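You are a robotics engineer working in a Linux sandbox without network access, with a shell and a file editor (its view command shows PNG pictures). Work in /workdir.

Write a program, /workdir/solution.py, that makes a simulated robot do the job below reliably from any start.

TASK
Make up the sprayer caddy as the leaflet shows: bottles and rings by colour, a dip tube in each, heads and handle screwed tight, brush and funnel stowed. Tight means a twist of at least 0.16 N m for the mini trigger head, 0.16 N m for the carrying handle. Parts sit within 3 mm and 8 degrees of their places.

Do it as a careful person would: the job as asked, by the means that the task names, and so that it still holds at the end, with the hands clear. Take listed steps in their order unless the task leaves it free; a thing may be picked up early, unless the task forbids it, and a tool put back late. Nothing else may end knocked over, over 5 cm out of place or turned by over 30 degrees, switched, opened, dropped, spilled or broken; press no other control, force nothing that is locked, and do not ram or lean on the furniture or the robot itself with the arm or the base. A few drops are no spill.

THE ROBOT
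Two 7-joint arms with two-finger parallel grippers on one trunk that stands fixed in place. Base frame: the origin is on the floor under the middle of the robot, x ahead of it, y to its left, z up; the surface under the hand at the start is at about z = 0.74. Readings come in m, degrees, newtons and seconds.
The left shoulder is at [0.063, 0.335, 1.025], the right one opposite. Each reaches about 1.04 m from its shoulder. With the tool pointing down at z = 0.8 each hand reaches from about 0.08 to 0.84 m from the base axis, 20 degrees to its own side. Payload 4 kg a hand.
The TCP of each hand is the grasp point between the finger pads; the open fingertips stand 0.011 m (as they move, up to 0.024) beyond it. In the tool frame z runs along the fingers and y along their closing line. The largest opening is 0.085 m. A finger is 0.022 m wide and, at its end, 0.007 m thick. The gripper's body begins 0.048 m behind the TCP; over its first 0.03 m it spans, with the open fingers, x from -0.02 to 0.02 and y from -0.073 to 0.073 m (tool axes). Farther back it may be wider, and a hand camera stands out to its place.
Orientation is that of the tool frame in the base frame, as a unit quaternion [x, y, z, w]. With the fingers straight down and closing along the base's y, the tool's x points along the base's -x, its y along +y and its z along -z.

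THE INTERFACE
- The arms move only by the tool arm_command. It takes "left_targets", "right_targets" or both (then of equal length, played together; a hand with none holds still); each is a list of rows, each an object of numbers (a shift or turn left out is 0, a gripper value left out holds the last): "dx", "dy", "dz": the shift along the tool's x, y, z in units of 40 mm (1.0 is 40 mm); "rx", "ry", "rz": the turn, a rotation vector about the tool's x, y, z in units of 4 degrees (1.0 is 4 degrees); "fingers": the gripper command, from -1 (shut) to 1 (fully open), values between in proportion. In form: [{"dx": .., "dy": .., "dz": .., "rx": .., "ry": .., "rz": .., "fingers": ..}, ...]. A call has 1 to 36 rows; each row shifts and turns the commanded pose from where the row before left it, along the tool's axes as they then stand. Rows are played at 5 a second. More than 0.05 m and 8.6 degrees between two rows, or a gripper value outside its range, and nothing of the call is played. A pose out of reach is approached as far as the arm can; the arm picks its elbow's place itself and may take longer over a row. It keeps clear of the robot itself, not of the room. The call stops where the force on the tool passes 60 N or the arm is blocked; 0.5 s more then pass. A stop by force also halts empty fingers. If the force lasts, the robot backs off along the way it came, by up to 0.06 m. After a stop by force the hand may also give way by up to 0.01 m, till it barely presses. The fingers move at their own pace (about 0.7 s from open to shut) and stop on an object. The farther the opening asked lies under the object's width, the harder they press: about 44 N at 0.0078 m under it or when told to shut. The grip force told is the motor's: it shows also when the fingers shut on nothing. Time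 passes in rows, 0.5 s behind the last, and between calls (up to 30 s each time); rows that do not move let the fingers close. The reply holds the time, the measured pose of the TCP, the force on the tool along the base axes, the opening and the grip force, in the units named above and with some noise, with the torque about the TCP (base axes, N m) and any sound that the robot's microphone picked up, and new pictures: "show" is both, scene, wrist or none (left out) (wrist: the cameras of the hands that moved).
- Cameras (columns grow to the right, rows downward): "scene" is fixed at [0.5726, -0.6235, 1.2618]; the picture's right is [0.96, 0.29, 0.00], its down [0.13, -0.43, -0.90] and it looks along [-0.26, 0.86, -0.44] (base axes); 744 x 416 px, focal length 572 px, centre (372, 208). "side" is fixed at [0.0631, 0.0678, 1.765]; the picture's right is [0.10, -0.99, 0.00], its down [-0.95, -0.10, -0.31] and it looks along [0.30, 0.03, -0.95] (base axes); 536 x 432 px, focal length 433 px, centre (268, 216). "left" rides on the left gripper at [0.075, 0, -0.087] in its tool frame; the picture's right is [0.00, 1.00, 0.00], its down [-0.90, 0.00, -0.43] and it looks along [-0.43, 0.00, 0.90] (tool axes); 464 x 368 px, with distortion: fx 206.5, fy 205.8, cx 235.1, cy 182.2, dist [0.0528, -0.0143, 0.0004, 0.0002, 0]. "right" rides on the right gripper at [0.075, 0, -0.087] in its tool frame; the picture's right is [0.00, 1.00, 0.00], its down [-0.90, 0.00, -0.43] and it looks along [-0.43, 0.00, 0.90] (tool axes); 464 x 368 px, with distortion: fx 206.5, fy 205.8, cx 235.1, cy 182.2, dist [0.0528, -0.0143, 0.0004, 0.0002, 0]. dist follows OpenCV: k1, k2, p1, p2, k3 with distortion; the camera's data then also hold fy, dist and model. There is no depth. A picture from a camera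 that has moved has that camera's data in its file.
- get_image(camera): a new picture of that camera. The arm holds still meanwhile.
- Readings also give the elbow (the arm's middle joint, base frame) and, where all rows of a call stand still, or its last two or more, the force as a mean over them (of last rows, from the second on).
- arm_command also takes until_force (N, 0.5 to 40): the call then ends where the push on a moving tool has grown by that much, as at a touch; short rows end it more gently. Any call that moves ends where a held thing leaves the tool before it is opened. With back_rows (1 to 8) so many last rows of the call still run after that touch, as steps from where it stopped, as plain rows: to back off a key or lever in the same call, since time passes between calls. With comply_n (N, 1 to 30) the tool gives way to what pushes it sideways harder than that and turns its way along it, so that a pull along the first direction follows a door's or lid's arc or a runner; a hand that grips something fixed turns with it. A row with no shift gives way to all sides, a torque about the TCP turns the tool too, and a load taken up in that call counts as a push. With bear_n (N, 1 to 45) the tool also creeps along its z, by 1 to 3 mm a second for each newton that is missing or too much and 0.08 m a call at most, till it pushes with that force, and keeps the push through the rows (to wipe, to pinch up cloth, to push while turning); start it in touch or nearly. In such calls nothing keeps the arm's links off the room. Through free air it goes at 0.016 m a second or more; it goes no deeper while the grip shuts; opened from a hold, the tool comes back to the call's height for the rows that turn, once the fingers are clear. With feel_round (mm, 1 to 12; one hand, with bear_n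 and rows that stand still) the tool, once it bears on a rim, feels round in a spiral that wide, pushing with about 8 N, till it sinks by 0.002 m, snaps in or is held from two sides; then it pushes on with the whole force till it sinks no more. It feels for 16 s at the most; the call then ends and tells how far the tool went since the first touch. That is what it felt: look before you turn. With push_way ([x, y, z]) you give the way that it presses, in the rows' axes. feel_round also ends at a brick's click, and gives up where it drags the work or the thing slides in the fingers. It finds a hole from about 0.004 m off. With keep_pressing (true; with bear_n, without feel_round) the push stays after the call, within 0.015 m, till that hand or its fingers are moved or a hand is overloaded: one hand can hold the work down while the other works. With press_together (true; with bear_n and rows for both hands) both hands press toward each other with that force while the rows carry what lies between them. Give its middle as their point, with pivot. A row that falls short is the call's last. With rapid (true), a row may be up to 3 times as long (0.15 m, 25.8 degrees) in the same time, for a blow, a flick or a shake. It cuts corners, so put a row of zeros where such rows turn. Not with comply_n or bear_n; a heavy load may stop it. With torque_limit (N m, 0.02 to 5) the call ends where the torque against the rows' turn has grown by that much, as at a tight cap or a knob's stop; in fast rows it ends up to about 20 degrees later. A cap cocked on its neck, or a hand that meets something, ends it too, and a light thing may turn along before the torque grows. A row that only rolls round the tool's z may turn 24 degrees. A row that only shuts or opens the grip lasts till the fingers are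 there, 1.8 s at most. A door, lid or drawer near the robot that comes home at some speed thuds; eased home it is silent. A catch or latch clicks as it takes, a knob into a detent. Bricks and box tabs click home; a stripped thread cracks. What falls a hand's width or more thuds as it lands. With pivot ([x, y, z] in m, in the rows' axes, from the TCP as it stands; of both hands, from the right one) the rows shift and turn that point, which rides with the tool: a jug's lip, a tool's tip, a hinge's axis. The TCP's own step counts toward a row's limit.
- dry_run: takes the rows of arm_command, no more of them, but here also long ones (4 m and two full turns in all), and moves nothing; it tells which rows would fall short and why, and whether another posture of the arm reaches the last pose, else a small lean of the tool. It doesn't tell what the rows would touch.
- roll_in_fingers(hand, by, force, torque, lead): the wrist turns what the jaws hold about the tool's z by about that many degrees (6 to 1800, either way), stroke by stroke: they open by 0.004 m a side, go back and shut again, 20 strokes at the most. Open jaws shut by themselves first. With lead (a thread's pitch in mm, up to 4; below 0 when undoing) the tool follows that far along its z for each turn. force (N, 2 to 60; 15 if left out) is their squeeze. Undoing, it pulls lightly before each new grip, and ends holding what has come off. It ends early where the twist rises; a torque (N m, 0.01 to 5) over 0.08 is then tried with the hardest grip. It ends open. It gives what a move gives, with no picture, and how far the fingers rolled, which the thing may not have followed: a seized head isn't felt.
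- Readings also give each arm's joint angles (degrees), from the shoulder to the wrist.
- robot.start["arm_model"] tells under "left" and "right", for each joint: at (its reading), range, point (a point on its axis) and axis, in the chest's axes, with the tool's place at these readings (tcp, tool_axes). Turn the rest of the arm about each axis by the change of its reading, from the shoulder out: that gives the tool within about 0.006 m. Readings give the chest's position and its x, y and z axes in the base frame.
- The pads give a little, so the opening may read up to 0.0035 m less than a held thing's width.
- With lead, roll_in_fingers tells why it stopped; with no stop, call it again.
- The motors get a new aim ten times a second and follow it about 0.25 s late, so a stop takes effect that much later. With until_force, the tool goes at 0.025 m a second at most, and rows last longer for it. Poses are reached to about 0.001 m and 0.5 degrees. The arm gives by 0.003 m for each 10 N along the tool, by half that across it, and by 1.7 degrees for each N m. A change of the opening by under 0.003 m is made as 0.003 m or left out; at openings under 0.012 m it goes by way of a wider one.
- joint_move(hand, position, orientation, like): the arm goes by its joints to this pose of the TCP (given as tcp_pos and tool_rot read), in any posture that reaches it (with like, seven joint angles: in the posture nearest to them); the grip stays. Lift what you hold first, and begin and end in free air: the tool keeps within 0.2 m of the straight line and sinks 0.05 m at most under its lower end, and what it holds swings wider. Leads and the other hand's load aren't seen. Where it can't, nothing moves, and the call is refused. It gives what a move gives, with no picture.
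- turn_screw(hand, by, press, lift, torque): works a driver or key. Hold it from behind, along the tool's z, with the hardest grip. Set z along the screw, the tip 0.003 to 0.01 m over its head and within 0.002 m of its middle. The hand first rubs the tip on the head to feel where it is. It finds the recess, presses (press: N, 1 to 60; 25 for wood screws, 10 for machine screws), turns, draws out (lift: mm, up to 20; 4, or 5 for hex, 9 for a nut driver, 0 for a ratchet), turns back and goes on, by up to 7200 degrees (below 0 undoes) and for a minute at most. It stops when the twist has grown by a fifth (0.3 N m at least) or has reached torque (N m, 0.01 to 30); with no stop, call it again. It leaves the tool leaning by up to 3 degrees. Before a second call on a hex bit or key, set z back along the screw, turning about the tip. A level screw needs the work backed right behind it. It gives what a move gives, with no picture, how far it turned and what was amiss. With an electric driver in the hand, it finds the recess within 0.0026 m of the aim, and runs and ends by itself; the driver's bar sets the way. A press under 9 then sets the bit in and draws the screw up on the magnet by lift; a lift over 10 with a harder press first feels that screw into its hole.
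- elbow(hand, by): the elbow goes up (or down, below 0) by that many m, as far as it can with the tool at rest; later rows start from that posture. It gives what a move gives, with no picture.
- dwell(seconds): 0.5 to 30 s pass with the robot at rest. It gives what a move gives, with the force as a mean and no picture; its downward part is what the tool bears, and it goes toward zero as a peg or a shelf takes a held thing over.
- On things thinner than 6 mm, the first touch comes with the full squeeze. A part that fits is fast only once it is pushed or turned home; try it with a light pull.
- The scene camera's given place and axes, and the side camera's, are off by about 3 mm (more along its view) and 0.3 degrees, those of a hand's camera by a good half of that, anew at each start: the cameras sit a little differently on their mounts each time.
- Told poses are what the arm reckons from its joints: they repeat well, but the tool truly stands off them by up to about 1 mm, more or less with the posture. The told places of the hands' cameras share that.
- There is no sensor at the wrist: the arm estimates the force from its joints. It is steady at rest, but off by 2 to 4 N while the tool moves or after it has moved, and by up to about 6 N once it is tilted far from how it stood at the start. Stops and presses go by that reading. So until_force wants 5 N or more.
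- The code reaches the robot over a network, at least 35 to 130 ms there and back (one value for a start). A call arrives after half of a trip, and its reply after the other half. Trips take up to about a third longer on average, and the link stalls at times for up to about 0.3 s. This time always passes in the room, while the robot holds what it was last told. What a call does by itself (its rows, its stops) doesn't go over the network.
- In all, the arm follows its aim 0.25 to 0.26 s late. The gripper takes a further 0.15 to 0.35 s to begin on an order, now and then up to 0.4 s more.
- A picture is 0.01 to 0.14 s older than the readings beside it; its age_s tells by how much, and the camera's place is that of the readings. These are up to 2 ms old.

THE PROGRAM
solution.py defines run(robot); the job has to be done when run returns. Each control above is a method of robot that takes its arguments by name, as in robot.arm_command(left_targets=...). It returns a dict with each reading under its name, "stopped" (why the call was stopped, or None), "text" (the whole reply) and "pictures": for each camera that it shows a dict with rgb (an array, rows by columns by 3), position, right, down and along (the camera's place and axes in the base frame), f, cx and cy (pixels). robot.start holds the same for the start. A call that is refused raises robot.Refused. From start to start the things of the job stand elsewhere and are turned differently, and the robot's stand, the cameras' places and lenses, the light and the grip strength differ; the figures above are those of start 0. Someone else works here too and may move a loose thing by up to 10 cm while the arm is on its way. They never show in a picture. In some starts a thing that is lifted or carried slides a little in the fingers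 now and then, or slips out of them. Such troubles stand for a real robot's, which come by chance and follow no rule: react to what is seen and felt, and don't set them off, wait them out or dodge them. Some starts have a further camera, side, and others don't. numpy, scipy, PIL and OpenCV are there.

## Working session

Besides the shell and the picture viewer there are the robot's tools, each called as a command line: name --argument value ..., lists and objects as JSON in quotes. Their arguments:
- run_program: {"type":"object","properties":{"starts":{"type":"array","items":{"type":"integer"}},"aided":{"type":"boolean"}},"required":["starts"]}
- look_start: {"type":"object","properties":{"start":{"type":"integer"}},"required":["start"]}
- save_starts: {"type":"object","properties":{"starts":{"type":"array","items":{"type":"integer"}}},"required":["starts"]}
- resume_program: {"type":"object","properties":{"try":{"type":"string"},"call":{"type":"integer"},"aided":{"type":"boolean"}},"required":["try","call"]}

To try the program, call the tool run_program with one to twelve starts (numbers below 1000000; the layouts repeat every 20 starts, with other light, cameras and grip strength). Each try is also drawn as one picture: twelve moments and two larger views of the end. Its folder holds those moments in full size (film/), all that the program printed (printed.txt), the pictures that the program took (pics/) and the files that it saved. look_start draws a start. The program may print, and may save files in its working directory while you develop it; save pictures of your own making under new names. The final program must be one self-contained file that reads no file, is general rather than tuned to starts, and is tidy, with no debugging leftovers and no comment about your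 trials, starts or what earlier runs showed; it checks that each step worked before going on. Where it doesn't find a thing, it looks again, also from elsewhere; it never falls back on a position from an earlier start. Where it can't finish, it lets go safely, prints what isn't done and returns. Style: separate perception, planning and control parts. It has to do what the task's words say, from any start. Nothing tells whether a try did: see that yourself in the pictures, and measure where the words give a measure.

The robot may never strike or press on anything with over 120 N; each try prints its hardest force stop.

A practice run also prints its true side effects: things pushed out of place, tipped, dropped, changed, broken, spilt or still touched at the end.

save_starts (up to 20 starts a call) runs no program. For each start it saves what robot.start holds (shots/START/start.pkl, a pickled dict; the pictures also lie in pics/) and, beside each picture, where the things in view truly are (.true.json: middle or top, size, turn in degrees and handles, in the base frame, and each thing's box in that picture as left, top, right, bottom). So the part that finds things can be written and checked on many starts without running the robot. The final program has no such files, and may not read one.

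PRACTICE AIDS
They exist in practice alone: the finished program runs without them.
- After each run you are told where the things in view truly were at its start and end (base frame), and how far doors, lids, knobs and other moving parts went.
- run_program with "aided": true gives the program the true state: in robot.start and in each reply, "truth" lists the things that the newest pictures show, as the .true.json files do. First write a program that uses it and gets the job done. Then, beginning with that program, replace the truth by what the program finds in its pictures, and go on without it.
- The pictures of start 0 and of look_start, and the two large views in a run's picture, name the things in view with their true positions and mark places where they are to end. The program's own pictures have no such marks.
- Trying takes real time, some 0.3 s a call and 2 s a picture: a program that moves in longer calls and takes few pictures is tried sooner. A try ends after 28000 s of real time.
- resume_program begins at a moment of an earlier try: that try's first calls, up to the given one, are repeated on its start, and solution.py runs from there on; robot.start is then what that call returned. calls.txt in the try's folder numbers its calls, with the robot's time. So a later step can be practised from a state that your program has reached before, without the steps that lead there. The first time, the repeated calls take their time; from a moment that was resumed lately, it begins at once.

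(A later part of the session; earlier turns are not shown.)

View /workdir/v/m.png

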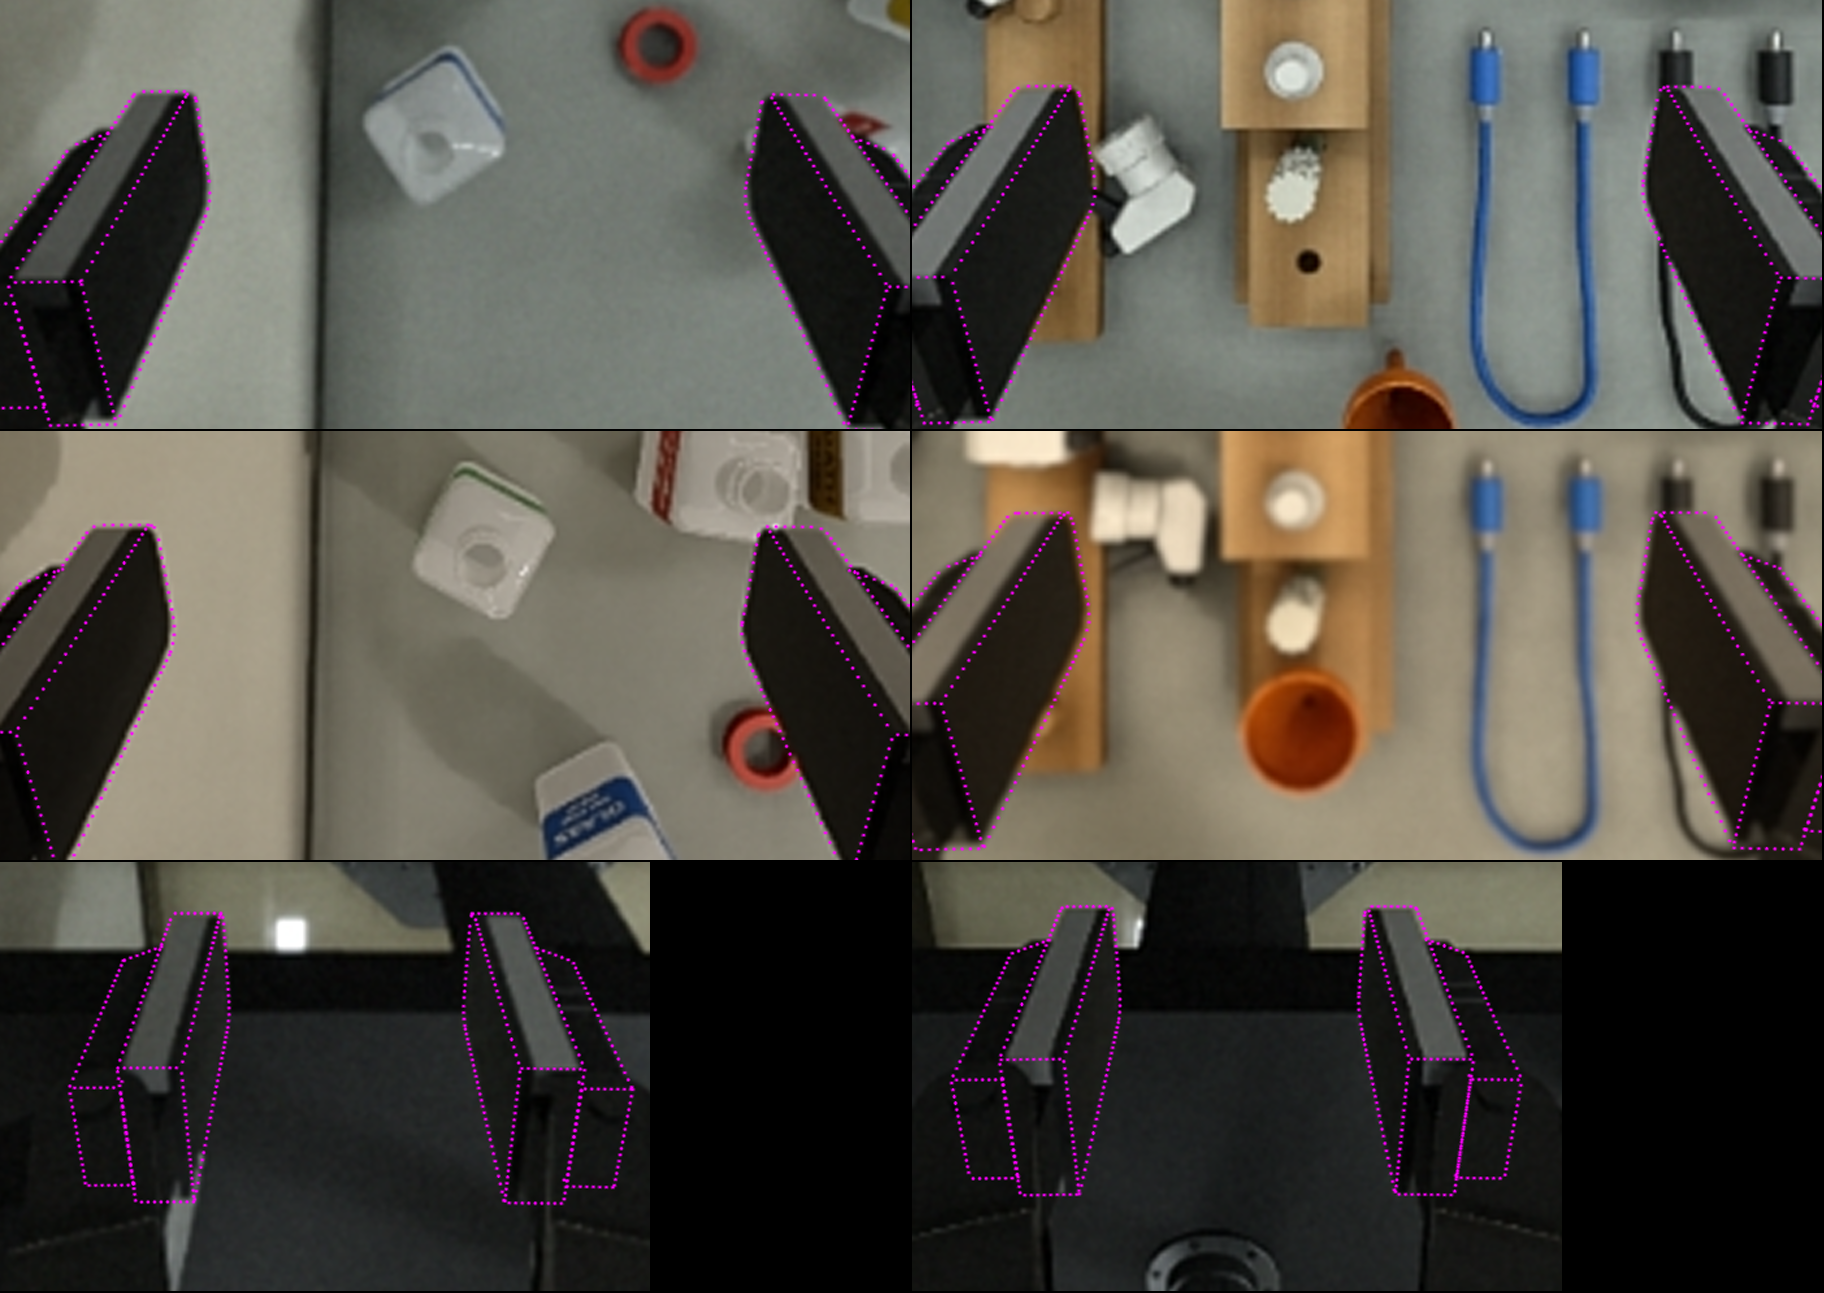

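```bash
cd /workdir; ls -la . src dev; wc -l src/* dev/*.py; cat src/a_geometry.py src/b_solids.py
```

```text
.:
total 52
drwxr-xr-x  9 agent agent  4096 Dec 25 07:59 .
drwxr-xr-x 22 root  root   4096 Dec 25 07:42 ..
drwxr-xr-x  2 agent agent  4096 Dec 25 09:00 dev
drwxr-xr-x  2 agent agent  4096 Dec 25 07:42 pics
drwxr-xr-x 31 agent agent  4096 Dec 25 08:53 runs
drwxr-xr-x 22 agent agent  4096 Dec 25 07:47 shots
-rw-r--r--  1 agent agent 15557 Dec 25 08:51 solution.py
drwxr-xr-x  2 agent agent  4096 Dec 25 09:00 src
drwxr-xr-x  3 agent agent  4096 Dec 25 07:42 start0
drwxr-xr-x  2 agent agent  4096 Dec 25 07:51 v

dev:
total 84
drwxr-xr-x 2 agent agent 4096 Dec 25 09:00 .
drwxr-xr-x 9 agent agent 4096 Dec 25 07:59 ..
-rw-r--r-- 1 agent agent  687 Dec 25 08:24 crop.py
-rw-r--r-- 1 agent agent 1956 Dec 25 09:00 dv.py
-rw-r--r-- 1 agent agent  873 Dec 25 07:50 mont.py
-rw-r--r-- 1 agent agent  991 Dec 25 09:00 pgrip.py
-rw-r--r-- 1 agent agent 4230 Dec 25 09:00 pshapes.py
-rw-r--r-- 1 agent agent  715 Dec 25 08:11 r1.py
-rw-r--r-- 1 agent agent  765 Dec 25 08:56 r2.py
-rw-r--r-- 1 agent agent  611 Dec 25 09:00 t1.py
-rw-r--r-- 1 agent agent 1570 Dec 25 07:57 tri.py
-rw-r--r-- 1 agent agent  917 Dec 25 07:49 x1.py
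-rw-r--r-- 1 agent agent 1486 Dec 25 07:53 x2.py
-rw-r--r-- 1 agent agent 2741 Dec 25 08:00 x3.py
-rw-r--r-- 1 agent agent 2617 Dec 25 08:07 x4.py
-rw-r--r-- 1 agent agent 2518 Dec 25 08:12 x5.py
-rw-r--r-- 1 agent agent  499 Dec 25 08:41 x6.py
-rw-r--r-- 1 agent agent 1695 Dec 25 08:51 x7.py
-rw-r--r-- 1 agent agent 6261 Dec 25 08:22 xlib.py

src:
total 44
drwxr-xr-x 2 agent agent  4096 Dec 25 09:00 .
drwxr-xr-x 9 agent agent  4096 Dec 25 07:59 ..
-rw-r--r-- 1 agent agent  2574 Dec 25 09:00 a_geometry.py
-rw-r--r-- 1 agent agent  7364 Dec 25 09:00 b_solids.py
-rw-r--r-- 1 agent agent 14526 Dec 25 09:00 c_vision.py
-rw-r--r-- 1 agent agent  5085 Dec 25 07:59 d_arm.py
   97 src/a_geometry.py
  155 src/b_solids.py
  271 src/c_vision.py
   97 src/d_arm.py
   12 dev/crop.py
   30 dev/dv.py
   12 dev/mont.py
   10 dev/pgrip.py
   39 dev/pshapes.py
   17 dev/r1.py
   14 dev/r2.py
   12 dev/t1.py
   25 dev/tri.py
   18 dev/x1.py
   33 dev/x2.py
   40 dev/x3.py
   49 dev/x4.py
   34 dev/x5.py
   10 dev/x6.py
   26 dev/x7.py
  106 dev/xlib.py
 1107 total
"""Makes up the sprayer caddy: bottles, rings, dip tubes, trigger heads, handle, brush and funnel.

The file has these parts: geometry, part models, perception, planning, control and the job itself.
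Lengths are in metres and angles in degrees, unless a name or a comment says otherwise.
"""
import itertools
from dataclasses import dataclass, field
from functools import cached_property, lru_cache

import cv2
import numpy as np
from scipy.spatial import ConvexHull, cKDTree
from scipy.spatial.transform import Rotation

# ======================================================================================
# Geometry
# ======================================================================================

MM = 0.001
X, Y, Z = np.eye(3)
DOWN = np.diag([-1.0, 1.0, -1.0])      # fingers straight down, closing along the base's y


def unit(v):
    v = np.asarray(v, float)
    return v / np.maximum(np.linalg.norm(v, axis=-1, keepdims=True), 1e-12)


def turn(axis, degrees):
    return Rotation.from_rotvec(unit(axis) * np.radians(degrees)).as_matrix()


def pose(position=(0, 0, 0), rotation=np.eye(3)):
    T = np.eye(4)
    T[:3, :3], T[:3, 3] = rotation, position
    return T


def invert(T):
    return pose(-T[:3, :3].T @ T[:3, 3], T[:3, :3].T)


def carry(T, points):
    return np.asarray(points) @ T[:3, :3].T + T[:3, 3]


def shifted(T, shift):
    return pose(T[:3, 3] + shift, T[:3, :3])


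def turned(T, axis, degrees, centre):
    R = turn(axis, degrees)
    return pose(centre + R @ (T[:3, 3] - centre), R @ T[:3, :3])


def rotation_vector(R):
    return Rotation.from_matrix(R).as_rotvec()


def angle_between(a, b):
    return np.degrees(np.arccos(np.clip(np.sum(unit(a) * unit(b), axis=-1), -1, 1)))


def turn_between(A, B):
    return np.degrees(np.linalg.norm(rotation_vector(A[:3, :3].T @ B[:3, :3])))


def gap(A, B):
    return np.linalg.norm(A[:3, 3] - B[:3, 3])


def heading(v):
    return np.degrees(np.arctan2(v[1], v[0]))


def wrap(degrees, period=360):
    return (degrees + period / 2) % period - period / 2


def swing(a, b):
    """The shortest rotation that takes direction a to direction b."""
    axis = np.cross(a, b)
    if np.linalg.norm(axis) < 1e-9:
        axis = np.cross(a, X if abs(unit(a)[0]) < 0.9 else Y)
    return turn(axis, angle_between(a, b))


def orthonormal(R):
    u, _, vt = np.linalg.svd(R)
    return u @ vt


def blend(A, B, share):
    spin = Rotation.from_rotvec(share * rotation_vector(A[:3, :3].T @ B[:3, :3])).as_matrix()
    return pose(A[:3, 3] + share * (B[:3, 3] - A[:3, 3]), A[:3, :3] @ spin)


# ======================================================================================
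# Part models: every thing is a union of convex solids, each with a tone (its look)
# ======================================================================================

def box(xs, ys, zs):
    return np.array(list(itertools.product(xs, ys, zs)), float)


def lathe(*profile, sides=24):
    """Circles (radius, height) round the z axis."""
    angles = (np.arange(sides) + 0.5) * 2 * np.pi / sides
    return np.vstack([np.c_[1.004 * r * np.cos(angles), 1.004 * r * np.sin(angles), np.full(sides, z)]
                      for r, z in profile])


def slab(half_x, half_y, corner, *heights):
    """Rectangles with round corners."""
    angles = np.radians(np.linspace(0, 90, 4))
    quarter = np.c_[half_x - corner + corner * np.cos(angles), half_y - corner + corner * np.sin(angles)]
    return np.array([(sx * x, sy * y, z) for x, y in quarter for sx in (-1, 1) for sy in (-1, 1) for z in heights])


def mirrored(*corners):
    """Corners (x, y, z) together with their images at -y."""
    return np.vstack([corners, np.array(corners) * [1, -1, 1]])


def rounded(points, radius):
    """The solid that a ball sweeps while its centre stays within the points."""
    ball = unit([v for v in itertools.product((-1, 0, 1), repeat=3) if any(v)])
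    return (np.asarray(points, float)[:, None] + radius * ball).reshape(-1, 3)


def spread_directions(count):
    z = 1 - (2 * np.arange(count) + 1) / count
    angles = np.arange(count) * np.pi * (3 - np.sqrt(5))
    return np.c_[np.sqrt(1 - z * z) * np.cos(angles), np.sqrt(1 - z * z) * np.sin(angles), z]


class Solid:
    """The convex hull of points given in millimetres."""

    def __init__(self, points, tone=None):
        self.hull = ConvexHull(np.asarray(points, float) * MM)
        self.tone = tone
        self.corners = self.hull.points[self.hull.vertices]
        _, first = np.unique(np.round(self.hull.equations, 5) + 0.0, axis=0, return_index=True)
        self.planes = self.hull.equations[first]

    def edges(self):
        """Rows of: both ends and the normals of both faces."""
        hull = self.hull
        face, side = np.nonzero(hull.neighbors > np.arange(len(hull.neighbors))[:, None])
        ends = [hull.points[hull.simplices[face, (side + k) % 3]] for k in (1, 2)]
        normals = [hull.equations[face, :3], hull.equations[hull.neighbors[face, side], :3]]
        return np.stack(ends + normals, axis=1)[angle_between(*normals) > 0.5]

    def scatter(self, spacing):
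        """Evenly spread surface points, their normals and the area that each stands for."""
        triangles = self.hull.points[self.hull.simplices]
        areas = np.linalg.norm(np.cross(*(triangles[:, 1:] - triangles[:, :1]).transpose(1, 0, 2)), axis=1) / 2
        count = max(12, int(areas.sum() / spacing ** 2))
        random = np.random.default_rng(0)
        faces = random.choice(len(areas), 12 * count, p=areas / areas.sum())
        points = np.einsum("nk,nkj->nj", random.dirichlet(np.ones(3), len(faces)), triangles[faces])
        chosen, nearest = [], np.ones(len(points))
        for _ in range(count):
            chosen.append(np.argmax(nearest))
            nearest = np.minimum(nearest, np.linalg.norm(points - points[chosen[-1]], axis=1))
        return points[chosen], self.hull.equations[faces[chosen], :3], np.full(count, areas.sum() / count)


class Shape:
    """Solids in one frame. Marks are skins and openings that are seen but do not count as matter."""

    SIGHTS = spread_directions(160)

    def __init__(self, solids, marks=(), spacing=5.0):
        self.solids, self.faces, self.spacing = list(solids), list(solids) + list(marks), spacing * MM
        self.corners = np.vstack([solid.corners for solid in self.solids])
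        self.low, self.high = self.corners.min(axis=0), self.corners.max(axis=0)
        self.centre = (self.low + self.high) / 2
        self.radius = np.linalg.norm(self.corners - self.centre, axis=1).max()
        self.planes = np.vstack([solid.planes for solid in self.solids])
        self.firsts = np.cumsum([0] + [len(solid.planes) for solid in self.solids[:-1]])

    def distance(self, points):
        """A lower bound of the distance to the shape; negative inside."""
        heights = points @ self.planes[:, :3].T + self.planes[:, 3]
        return np.maximum.reduceat(heights, self.firsts, axis=1).min(axis=1)

    def hides(self, eyes, points, slack=0.35 * MM):
        """Whether the shape, made thinner by the slack, lies between the eyes and the points."""
        at_point = points @ self.planes[:, :3].T + self.planes[:, 3] + slack
        at_eye = np.atleast_2d(eyes) @ self.planes[:, :3].T + self.planes[:, 3] + slack
        with np.errstate(divide="ignore", invalid="ignore"):
            crossing = at_eye / (at_eye - at_point)
        enter = np.where(at_eye > 0, np.where(at_point > 0, 2.0, crossing), 0.0)
        leave = np.where((at_eye <= 0) & (at_point > 0), crossing, 1.0)
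        return (np.maximum.reduceat(enter, self.firsts, axis=1)
                < np.minimum.reduceat(leave, self.firsts, axis=1)).any(axis=1)

    @cached_property
    def edges(self):
        """All edges, the face that each belongs to and whether it is a sharp one."""
        lists = [face.edges() for face in self.faces]
        edges = np.vstack(lists)
        owners = np.repeat(np.arange(len(lists)), [len(rows) for rows in lists])
        return edges, owners, angle_between(edges[:, 2], edges[:, 3]) > 55

    @cached_property
    def skin(self):
        """Surface points that have a tone: place, normal, area, tone and from where they can be seen."""
        parts = []
        for face in self.faces:
            if face.tone:
                points, normals, areas = face.scatter(self.spacing)
                keep = np.ones(len(points), bool)
                for other in self.faces:
                    if other is not face:
                        keep &= (points @ other.planes[:, :3].T + other.planes[:, 3]).max(axis=1) > 1e-6
                parts.append((points[keep], normals[keep], areas[keep], np.full(keep.sum(), face.tone, object)))
        points, normals, areas, tones = (np.concatenate(column) for column in zip(*parts))
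        in_sight = np.array([~self.hides(points + sight, points) for sight in self.SIGHTS])
        return points, normals, areas, tones, in_sight

    @cached_property
    def probes(self):
        """Surface points, dense enough to stand for the shape when it is checked against others."""
        points = np.vstack([self.corners] + [solid.scatter(self.spacing)[0] for solid in self.solids])
        points = points[self.distance(points) > -0.2 * MM]
        return points[np.unique(np.round(points / (0.6 * self.spacing)), axis=0, return_index=True)[1]]


@dataclass(eq=False)
class Thing:
    """A shape at a pose: in the base frame or, while a hand holds it, in that hand's tool frame."""
    kind: str
    shape: Shape
    pose: np.ndarray
    colour: str = None
    hand: str = None

    @property
    def centre(self):
        return carry(self.pose, self.shape.centre)

    @property
    def name(self):
        return f"{self.colour} {self.kind}" if self.colour else self.kind

    def at(self, new_pose, hand=None):
        return Thing(self.kind, self.shape, new_pose, self.colour, hand)
```

```bash
cd /workdir; cat src/c_vision.py src/d_arm.py
```

```text
# ======================================================================================
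# Perception: pictures
# ======================================================================================

TABLE = 0.74


def ramp(values, start, end):
    return np.clip((values - start) / (end - start), 0, 1)


def sample(image, pixels):
    """Bilinear values of an image at (..., 2) pixel positions."""
    flat = pixels.reshape(-1, 2).astype(np.float32)
    padded = np.vstack([flat, np.zeros((-len(flat) % 256, 2), np.float32)]).reshape(-1, 256, 2)
    values = cv2.remap(image, padded, None, cv2.INTER_LINEAR, borderMode=cv2.BORDER_REPLICATE)
    return values.reshape(-1, *image.shape[2:])[:len(flat)].reshape(pixels.shape[:-1] + image.shape[2:])


class View:
    """A picture with its camera's pose and the state of both hands when it was taken."""

    # Tones with a hue: middle and half width of the hue in degrees, and the saturation from which they count.
    HUES = dict(red=(3, 9, 0.45), orange=(21, 9, 0.70), wood=(29, 10, 0.33), yellow=(48, 9, 0.55),
                green=(128, 26, 0.33), teal=(178, 20, 0.35), blue=(219, 18, 0.35))

    def __init__(self, picture, mount_error, hand, tools, openings, table_colour=None):
        self.rgb = picture["rgb"]
        self.size = np.array(self.rgb.shape[1::-1])
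        axes = orthonormal(np.array([picture["right"], picture["down"], picture["along"]]).T)
        self.pose = pose(picture["position"], axes) @ mount_error
        self.focal = np.array([picture["f"], picture.get("fy", picture["f"])])
        self.middle = np.array([picture["cx"], picture["cy"]])
        self.distortion = np.array(picture.get("dist", np.zeros(5)), float)
        self.hand, self.tools, self.openings = hand, dict(tools), dict(openings)
        self.table_colour = self._measure_table(table_colour)
        self._tones = {}

    @property
    def eye(self):
        return self.pose[:3, 3]

    def project(self, points):
        """Pixel positions and depths of points given in the base frame."""
        local = (points - self.eye) @ self.pose[:3, :3]
        depth = local[..., 2]
        xy = local[..., :2] / np.maximum(depth, 0.01)[..., None]
        r2 = np.minimum(np.sum(xy * xy, axis=-1, keepdims=True), 2.5)
        k1, k2, p1, p2 = self.distortion[:4]
        xy = xy * (1 + r2 * (k1 + k2 * r2) + 2 * (xy @ [[p2], [p1]])) + r2 * [p2, p1]
        return xy * self.focal + self.middle, depth

    def covers(self, pixels, depth, border=2):
        return (depth > 0.02) & np.all((pixels > border) & (pixels < self.size - 1 - border), axis=-1)

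    def placed(self, thing):
        """The thing's pose in the base frame at the time of the picture."""
        return self.tools[thing.hand] @ thing.pose if thing.hand else thing.pose

    @cached_property
    def grippers(self):
        return [Thing("gripper", gripper_shape(round(self.openings[hand], 3)), np.eye(4), hand=hand)
                for hand in self.tools]

    def hidden(self, points, things, slack=0.35 * MM):
        """Which points lie behind one of the things."""
        hidden = np.zeros(len(points), bool)
        for thing in things:
            back = invert(self.placed(thing))
            eye, local = carry(back, self.eye), carry(back, points)
            rays = local - eye
            share = np.clip(rays @ (thing.shape.centre - eye) / np.sum(rays * rays, axis=1), 0, 1)
            near = np.linalg.norm(eye + share[:, None] * rays - thing.shape.centre, axis=1) < thing.shape.radius
            near &= ~hidden
            if near.any():
                hidden[near] = thing.shape.hides(eye, local[near], slack)
        return hidden

    def silhouette(self, things, tones=None, grow=2):
        """The pixels that the things cover; with tones, only their solids of these tones."""
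        mask = np.zeros(self.rgb.shape[:2], np.uint8)
        for thing in things:
            for solid in thing.shape.faces:
                if tones is None or solid.tone in tones:
                    pixels, depth = self.project(carry(self.placed(thing), solid.corners))
                    if depth.min() > 0.012:
                        cv2.fillConvexPoly(mask, cv2.convexHull(np.round(pixels).astype(np.int32)), 1)
        return cv2.dilate(mask, np.ones((2 * grow + 1,) * 2, np.uint8)) > 0

    @cached_property
    def masked(self):
        return self.silhouette(self.grippers, grow=3)

    def _measure_table(self, before):
        """The colour of the bare table, which is the white balance of this picture."""
        points = box(np.arange(0.3, 0.72, 0.006), np.arange(-0.25, 0.47, 0.006), [TABLE])
        pixels, depth = self.project(points)
        pixels = pixels[self.covers(pixels, depth)].astype(int)
        pixels = pixels[~self.masked[pixels[:, 1], pixels[:, 0]]]
        colours = np.log(self.rgb[pixels[:, 1], pixels[:, 0]] + 4.0)
        colours = colours[np.ptp(colours, axis=1) < 0.5]
        if len(colours) < 300:
            return before if before is not None else np.median(self.rgb, axis=(0, 1))
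        colour = np.median(colours, axis=0) if before is None else np.log(before + 4.0)
        for _ in range(3):
            offsets = colours - colour
            alike = offsets[(np.ptp(offsets, axis=1) < 0.09) & (np.abs(offsets.mean(axis=1)) < 0.45)]
            if len(alike) > 150:
                colour = colour + np.median(alike, axis=0)
        return np.exp(colour) - 4.0

    def _hue_saturation_value(self):
        return cv2.split(cv2.cvtColor((self.rgb / self.table_colour).astype(np.float32), cv2.COLOR_RGB2HSV))

    def tone(self, name):
        """How well each pixel fits a tone, from 0 to 255."""
        if name not in self._tones:
            hue, saturation, value = self._hue_saturation_value()
            if name in self.HUES:
                middle, width, least = self.HUES[name]
                fit = (ramp(np.abs(wrap(hue - middle)), width + 4, width - 3)
                       * ramp(saturation, least - 0.1, least + 0.08) * ramp(value, 0.12, 0.25))
                if name == "wood":
                    fit *= ramp(saturation, 0.9, 0.78)
            elif name == "white":
                plain = (saturation < 0.15) & (value > 0.6) & (value < 1.3) & ~self.masked
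                level = np.clip(np.where(plain, value, 1.0)[::8, ::8] * 128, 0, 255).astype(np.uint8)
                level = cv2.resize(cv2.medianBlur(level, 13), tuple(self.size)) / np.float32(128)
                fit = ramp(value / level, 0.98, 1.25) * ramp(saturation, 0.3, 0.18)
            else:
                fit = ramp(value, *((0.55, 0.38) if name == "black" else (0.7, 0.3))) * ramp(saturation * value, 0.2, 0.12)
            self._tones[name] = (255 * fit).astype(np.uint8)
        return self._tones[name]


# ======================================================================================
# Perception: fitting the edges of models to pictures
# ======================================================================================

def visible_edges(view, thing, others, step=2.5):
    """Points along the thing's visible edges: place, pixel, outward normal in the picture, depth and tone."""
    T = view.placed(thing)
    edges, owners, sharp = thing.shape.edges
    to_eye = unit(carry(invert(T), view.eye) - edges[:, 0])
    facing = np.einsum("nkj,nj->nk", edges[:, 2:], to_eye)
    outline = facing[:, 0] * facing[:, 1] < 0
    keep = outline | (sharp & (facing.min(axis=1) > 0.1))
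    edges, owners, outline, facing = edges[keep], owners[keep], outline[keep], facing[keep]
    starts, ends = carry(T, edges[:, 0]), carry(T, edges[:, 1])
    lengths = np.linalg.norm(view.project(ends)[0] - view.project(starts)[0], axis=1).clip(0, 400)
    limits = np.r_[0, np.cumsum(lengths)]
    step = max(step, limits[-1] / 600)
    marks = np.arange(step / 2, limits[-1], step)
    index = np.searchsorted(limits, marks) - 1
    along = (ends - starts)[index]
    points = starts[index] + along * ((marks - limits[index]) / lengths[index])[:, None]
    pixels, depth = view.project(points)
    normals = unit(view.project(points + 0.2 * MM * unit(along))[0] - pixels) @ [[0, 1], [-1, 0]]
    outward = np.sum(edges[:, 2:] * np.abs(facing[:, ::-1, None]), axis=1)[index] @ T[:3, :3].T
    normals *= np.sign(np.sum((view.project(points + 0.2 * MM * unit(outward))[0] - pixels) * normals, axis=1) + 1e-9)[:, None]
    keep = view.covers(pixels, depth, 4)
    keep[keep] = ~view.hidden(points[keep], [thing])
    keep[keep] = ~view.hidden(points[keep], [other for other in others if other is not thing])
    if thing.kind != "fingers":
        keep[keep] = ~view.hidden(points[keep], view.grippers, slack=-1 * MM)
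    if not thing.hand:
        keep &= points[:, 2] > TABLE - 3 * MM
    tones = np.array([face.tone for face in thing.shape.faces], object)[owners]
    is_mark = owners >= len(thing.shape.solids)
    tones[~outline & ~is_mark] = None
    return points[keep], pixels[keep], normals[keep], depth[keep], tones[index][keep]


def edge_candidates(view, pixels, normals, tones, reach):
    """Offsets along the normals, in pixels, where the picture has an edge, and how much each one counts."""
    offsets = np.arange(-reach - 1.5, reach + 1.6, 0.5)
    line = pixels[:, None] + offsets[:, None] * normals[:, None]
    beside = (normals @ [[0, 1], [-1, 0]])[:, None]
    image = view.rgb.astype(np.float32)
    profile = sum(sample(image, line + k * beside) for k in (-1, 0, 1)) / 3
    contrast = np.linalg.norm(profile[:, 3:] - profile[:, :-3], axis=2)
    before, peak, after = contrast[:, :-2], contrast[:, 1:-1], contrast[:, 2:]
    places = (offsets[:-3] + 0.75)[1:-1] + 0.25 * np.clip((after - before) / np.maximum(2 * peak - before - after, 1e-6), -1, 1)
    relative = peak / (profile.mean(axis=2)[:, 2:-3] + 40)
    weights = np.where((peak > before) & (peak >= after), ramp(relative, 0.025, 0.16), 0)
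    neighbours = cv2.dilate(peak.astype(np.float32), np.ones((1, 11), np.uint8))
    weights *= ramp(peak / np.maximum(neighbours, 1e-6), 0.15, 0.6)
    best = np.argsort(-weights, axis=1)[:, :5]
    places, weights = np.take_along_axis(places, best, 1), np.take_along_axis(weights, best, 1)
    drop = np.zeros_like(weights)
    for tone in set(tones) - {None}:
        rows = tones == tone
        spots = pixels[rows, None] + places[rows, :, None] * normals[rows, None]
        inside, outside = (sample(view.tone(tone), spots + k * normals[rows, None]) / 255 for k in (-1.7, 1.7))
        drop[rows] = inside - outside
    return places, weights * np.interp(drop, [-0.5, 0, 0.5], [0.15, 0.45, 1.0])


@dataclass(eq=False)
class Unknown:
    """A thing whose pose is sought, with the spread (mm and degrees, along its frame's parent axes) it may have."""
    thing: Thing
    shift: tuple
    tilt: tuple
    pivot: np.ndarray = None
    support: float = 0.0      # share of its visible edges that the pictures bear out
    seen: int = 0             # number of visible edge points
    per_view: dict = field(default_factory=dict)


def nudge(T, change, pivot):
    R = Rotation.from_rotvec(change[3:]).as_matrix()
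    return pose(pivot + R @ (T[:3, 3] - pivot) + change[:3], R @ T[:3, :3])


def fit_edges(unknowns, views, others=(), floating=(), blurs=(3.0, 2.0, 1.3, 0.9, 0.7)):
    """Moves the unknowns' things so that their edges meet the pictures' edges.

    The cameras of the floating views may move a little too, so that these only tell how the things stand to each other.
    """
    floating = list(floating)
    things = [unknown.thing for unknown in unknowns]
    others = things + [other for other in others if other not in things]
    spreads = [np.r_[np.broadcast_to(u.shift, 3) * MM, np.radians(np.broadcast_to(u.tilt, 3))] for u in unknowns]
    spreads += [np.r_[[1.5 * MM] * 3, [np.radians(0.15)] * 3]] * len(floating)
    prior = np.concatenate(spreads) ** -2.0
    moved = np.zeros(len(prior))
    pivots = [u.thing.centre if u.pivot is None else np.array(u.pivot, float) for u in unknowns]
    for blur in blurs:
        blocks = []
        for (k, unknown), view in itertools.product(enumerate(unknowns), views):
            thing = unknown.thing
            points, pixels, normals, depth, tones = visible_edges(view, thing, others)
            if not len(points):
                continue
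            rays = (pixels - view.middle) / view.focal
            pull = np.c_[normals, -np.sum(normals * rays, axis=1)] @ view.pose[:3, :3].T * (view.focal[0] / depth)[:, None]
            parent = view.tools[thing.hand] if thing.hand else np.eye(4)
            J = np.zeros((len(points), len(prior)))
            J[:, 6 * k:6 * k + 3] = pull @ parent[:3, :3]
            J[:, 6 * k + 3:6 * k + 6] = np.cross(points - carry(parent, pivots[k]), pull) @ parent[:3, :3]
            if view in floating and thing.hand != view.hand:
                v = 6 * (len(unknowns) + floating.index(view))
                J[:, v:v + 6] = -np.hstack([pull, np.cross(points - view.eye, pull)])
            blocks.append((unknown, view, J, *edge_candidates(view, pixels, normals, tones, np.ceil(2.5 * blur))))
        if not blocks:
            break
        J, places, weights = (np.vstack([block[i] for block in blocks]) for i in (2, 3, 4))
        change = np.zeros(len(prior))
        for _ in range(6):
            odds = weights * np.exp(-0.5 * ((places - (J @ change)[:, None]) / blur) ** 2)
            total = odds.sum(axis=1)
            target = np.sum(odds * places, axis=1) / np.maximum(total, 1e-9)
            weighted = J.T * total / (total + 0.12) / (0.5 + 0.6 * blur) ** 2
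            change = np.linalg.solve(weighted @ J + np.diag(prior), weighted @ target - prior * moved)
        moved += change
        for k, thing in enumerate(things):
            thing.pose = nudge(thing.pose, change[6 * k:6 * k + 6], pivots[k])
            pivots[k] = pivots[k] + change[6 * k:6 * k + 3]
        for k, view in enumerate(floating, len(things)):
            view.pose = nudge(view.pose, change[6 * k:6 * k + 6], view.eye)
    for unknown in unknowns:
        unknown.per_view = {}
    for unknown, view, J, places, weights in blocks:
        met = ramp(weights, 0.03, 0.3) * np.exp(-0.5 * ((places - (J @ change)[:, None]) / 0.8) ** 2)
        unknown.per_view[view] = (met.max(axis=1).mean(), len(met))
    for unknown in unknowns:
        unknown.seen = sum(count for _, count in unknown.per_view.values())
        unknown.support = sum(share * count for share, count in unknown.per_view.values()) / max(unknown.seen, 1)


# ======================================================================================
# Planning: the arms
# ======================================================================================

class Arm:
    """Kinematics of one arm. Joint angles are in degrees; all methods take batches."""

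    # Working range of the joints: elbow up and wrist unflipped, so that postures connect smoothly.
    LOW = np.array([-150.0, -40.0, -100.0, 14.0, -155.0, 14.0, -166.0])
    HIGH = np.array([150.0, 95.0, 100.0, 138.0, 155.0, 110.0, 166.0])

    def __init__(self, model, start):
        chest = pose(start["chest position"], np.array(start["chest axes"]).T)
        self.zero = np.array(model["at"])
        self.points = carry(chest, model["point"])
        self.axes = unit(np.array(model["axis"]) @ chest[:3, :3].T)
        self.tool = chest @ pose(model["tcp"], orthonormal(np.array(model["tool_axes"]).T))
        self.skews = np.array([np.cross(np.eye(3), axis) for axis in self.axes])
        self.shoulder = self.points[1]
        self.upper_arm = np.linalg.norm(self.points[3] - self.points[1])
        self.forearm = np.linalg.norm(self.points[5] - self.points[3])
        self.wrist_to_tcp = np.linalg.norm(self.tool[:3, 3] - self.points[5])

    def forward(self, q):
        """Tool poses, joint points and joint axes."""
        angles = np.radians(np.atleast_2d(q) - self.zero)
        n = len(angles)
        R, t = np.tile(np.eye(3), (n, 1, 1)), np.zeros((n, 3))
        points, axes = np.empty((n, 7, 3)), np.empty((n, 7, 3))
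        sin, cos = np.sin(angles)[..., None, None], np.cos(angles)[..., None, None]
        for j, skew in enumerate(self.skews):
            points[:, j], axes[:, j] = R @ self.points[j] + t, R @ self.axes[j]
            R = R @ (np.eye(3) + sin[:, j] * skew + (1 - cos[:, j]) * (skew @ skew))
            t = points[:, j] - R @ self.points[j]
        T = np.tile(np.eye(4), (n, 1, 1))
        T[:, :3, :3], T[:, :3, 3] = R @ self.tool[:3, :3], R @ self.tool[:3, 3] + t
        return T, points, axes

    def _linearise(self, q, goals):
        T, points, axes = self.forward(q)
        spin = Rotation.from_matrix(goals[:, :3, :3] @ T[:, :3, :3].transpose(0, 2, 1)).as_rotvec()
        error = np.hstack([goals[:, :3, 3] - T[:, :3, 3], 0.3 * spin])
        J = np.concatenate([np.cross(axes, T[:, None, :3, 3] - points), 0.3 * axes], axis=2)
        inverse = J @ np.linalg.inv(J.transpose(0, 2, 1) @ J + 1e-4 * np.eye(6))
        return error, J, inverse

    def _first_guess(self, goals):
        wrist = goals[:, :3, 3] - self.wrist_to_tcp * goals[:, :3, 2] - self.shoulder
        a, b = self.upper_arm, self.forearm
        span = np.clip(np.linalg.norm(wrist, axis=1), 0.2, 0.995 * (a + b))
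        q = np.zeros((len(goals), 7))
        q[:, 0] = np.sign(self.axes[0, 2]) * np.degrees(np.arctan2(wrist[:, 1], wrist[:, 0]))
        q[:, 1] = angle_between(wrist, Z) - np.degrees(np.arccos((a * a + span ** 2 - b * b) / (2 * a * span)))
        q[:, 3] = 180 - np.degrees(np.arccos((a * a + b * b - span ** 2) / (2 * a * b)))
        q[:, 5] = 60
        for joint, column in ((4, 2), (5, 2), (6, 0)):
            T, _, axes = self.forward(q)
            axis, have, want = axes[:, joint], T[:, :3, column], goals[:, :3, column]
            along = np.sum(have * axis, 1) * np.sum(want * axis, 1)
            q[:, joint] += np.degrees(np.arctan2(np.sum(np.cross(have, want) * axis, 1),
                                                 np.sum(have * want, 1) - along))
        return q

    def solve(self, goals):
        """A relaxed posture for each goal and its margin to the working range (negative: out of reach)."""
        goals = np.asarray(goals).reshape(-1, 4, 4)
        q = self._first_guess(goals)
        for step in range(16):
            error, J, inverse = self._linearise(q, goals)
            relax = np.zeros_like(q)
            if step < 13:
                relax[:, 2] = -0.15 * q[:, 2]
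                relax += 1.2 * (np.maximum(self.LOW + 20 - q, 0) - np.maximum(q - self.HIGH + 20, 0))
                relax[:, 6] = 0
                relax = np.radians(np.clip(relax, -20, 20))
            wanted = error - np.einsum("nji,nj->ni", J, relax)
            q = q + np.clip(np.degrees(relax + np.einsum("nji,ni->nj", inverse, wanted)), -25, 25)
        q = wrap(q)
        missed = np.linalg.norm(self._linearise(q, goals)[0], axis=1) > 1 * MM
        return q, np.where(missed, -99.0, self.margin(q))

    def follow(self, q, path):
        """The postures that least joint motion gives along a path of tool poses; None if it falls short."""
        postures, q = [], np.array([q], float)
        for goal in path:
            for _ in range(3):
                error, _, inverse = self._linearise(q, goal[None])
                q = q + np.degrees(inverse[0] @ error[0])
            if np.linalg.norm(error) > 4 * MM:
                return None
            postures.append(q[0])
        return np.array(postures)

    def margin(self, q):
        return np.minimum(q - self.LOW, self.HIGH - q).min(axis=-1)
```

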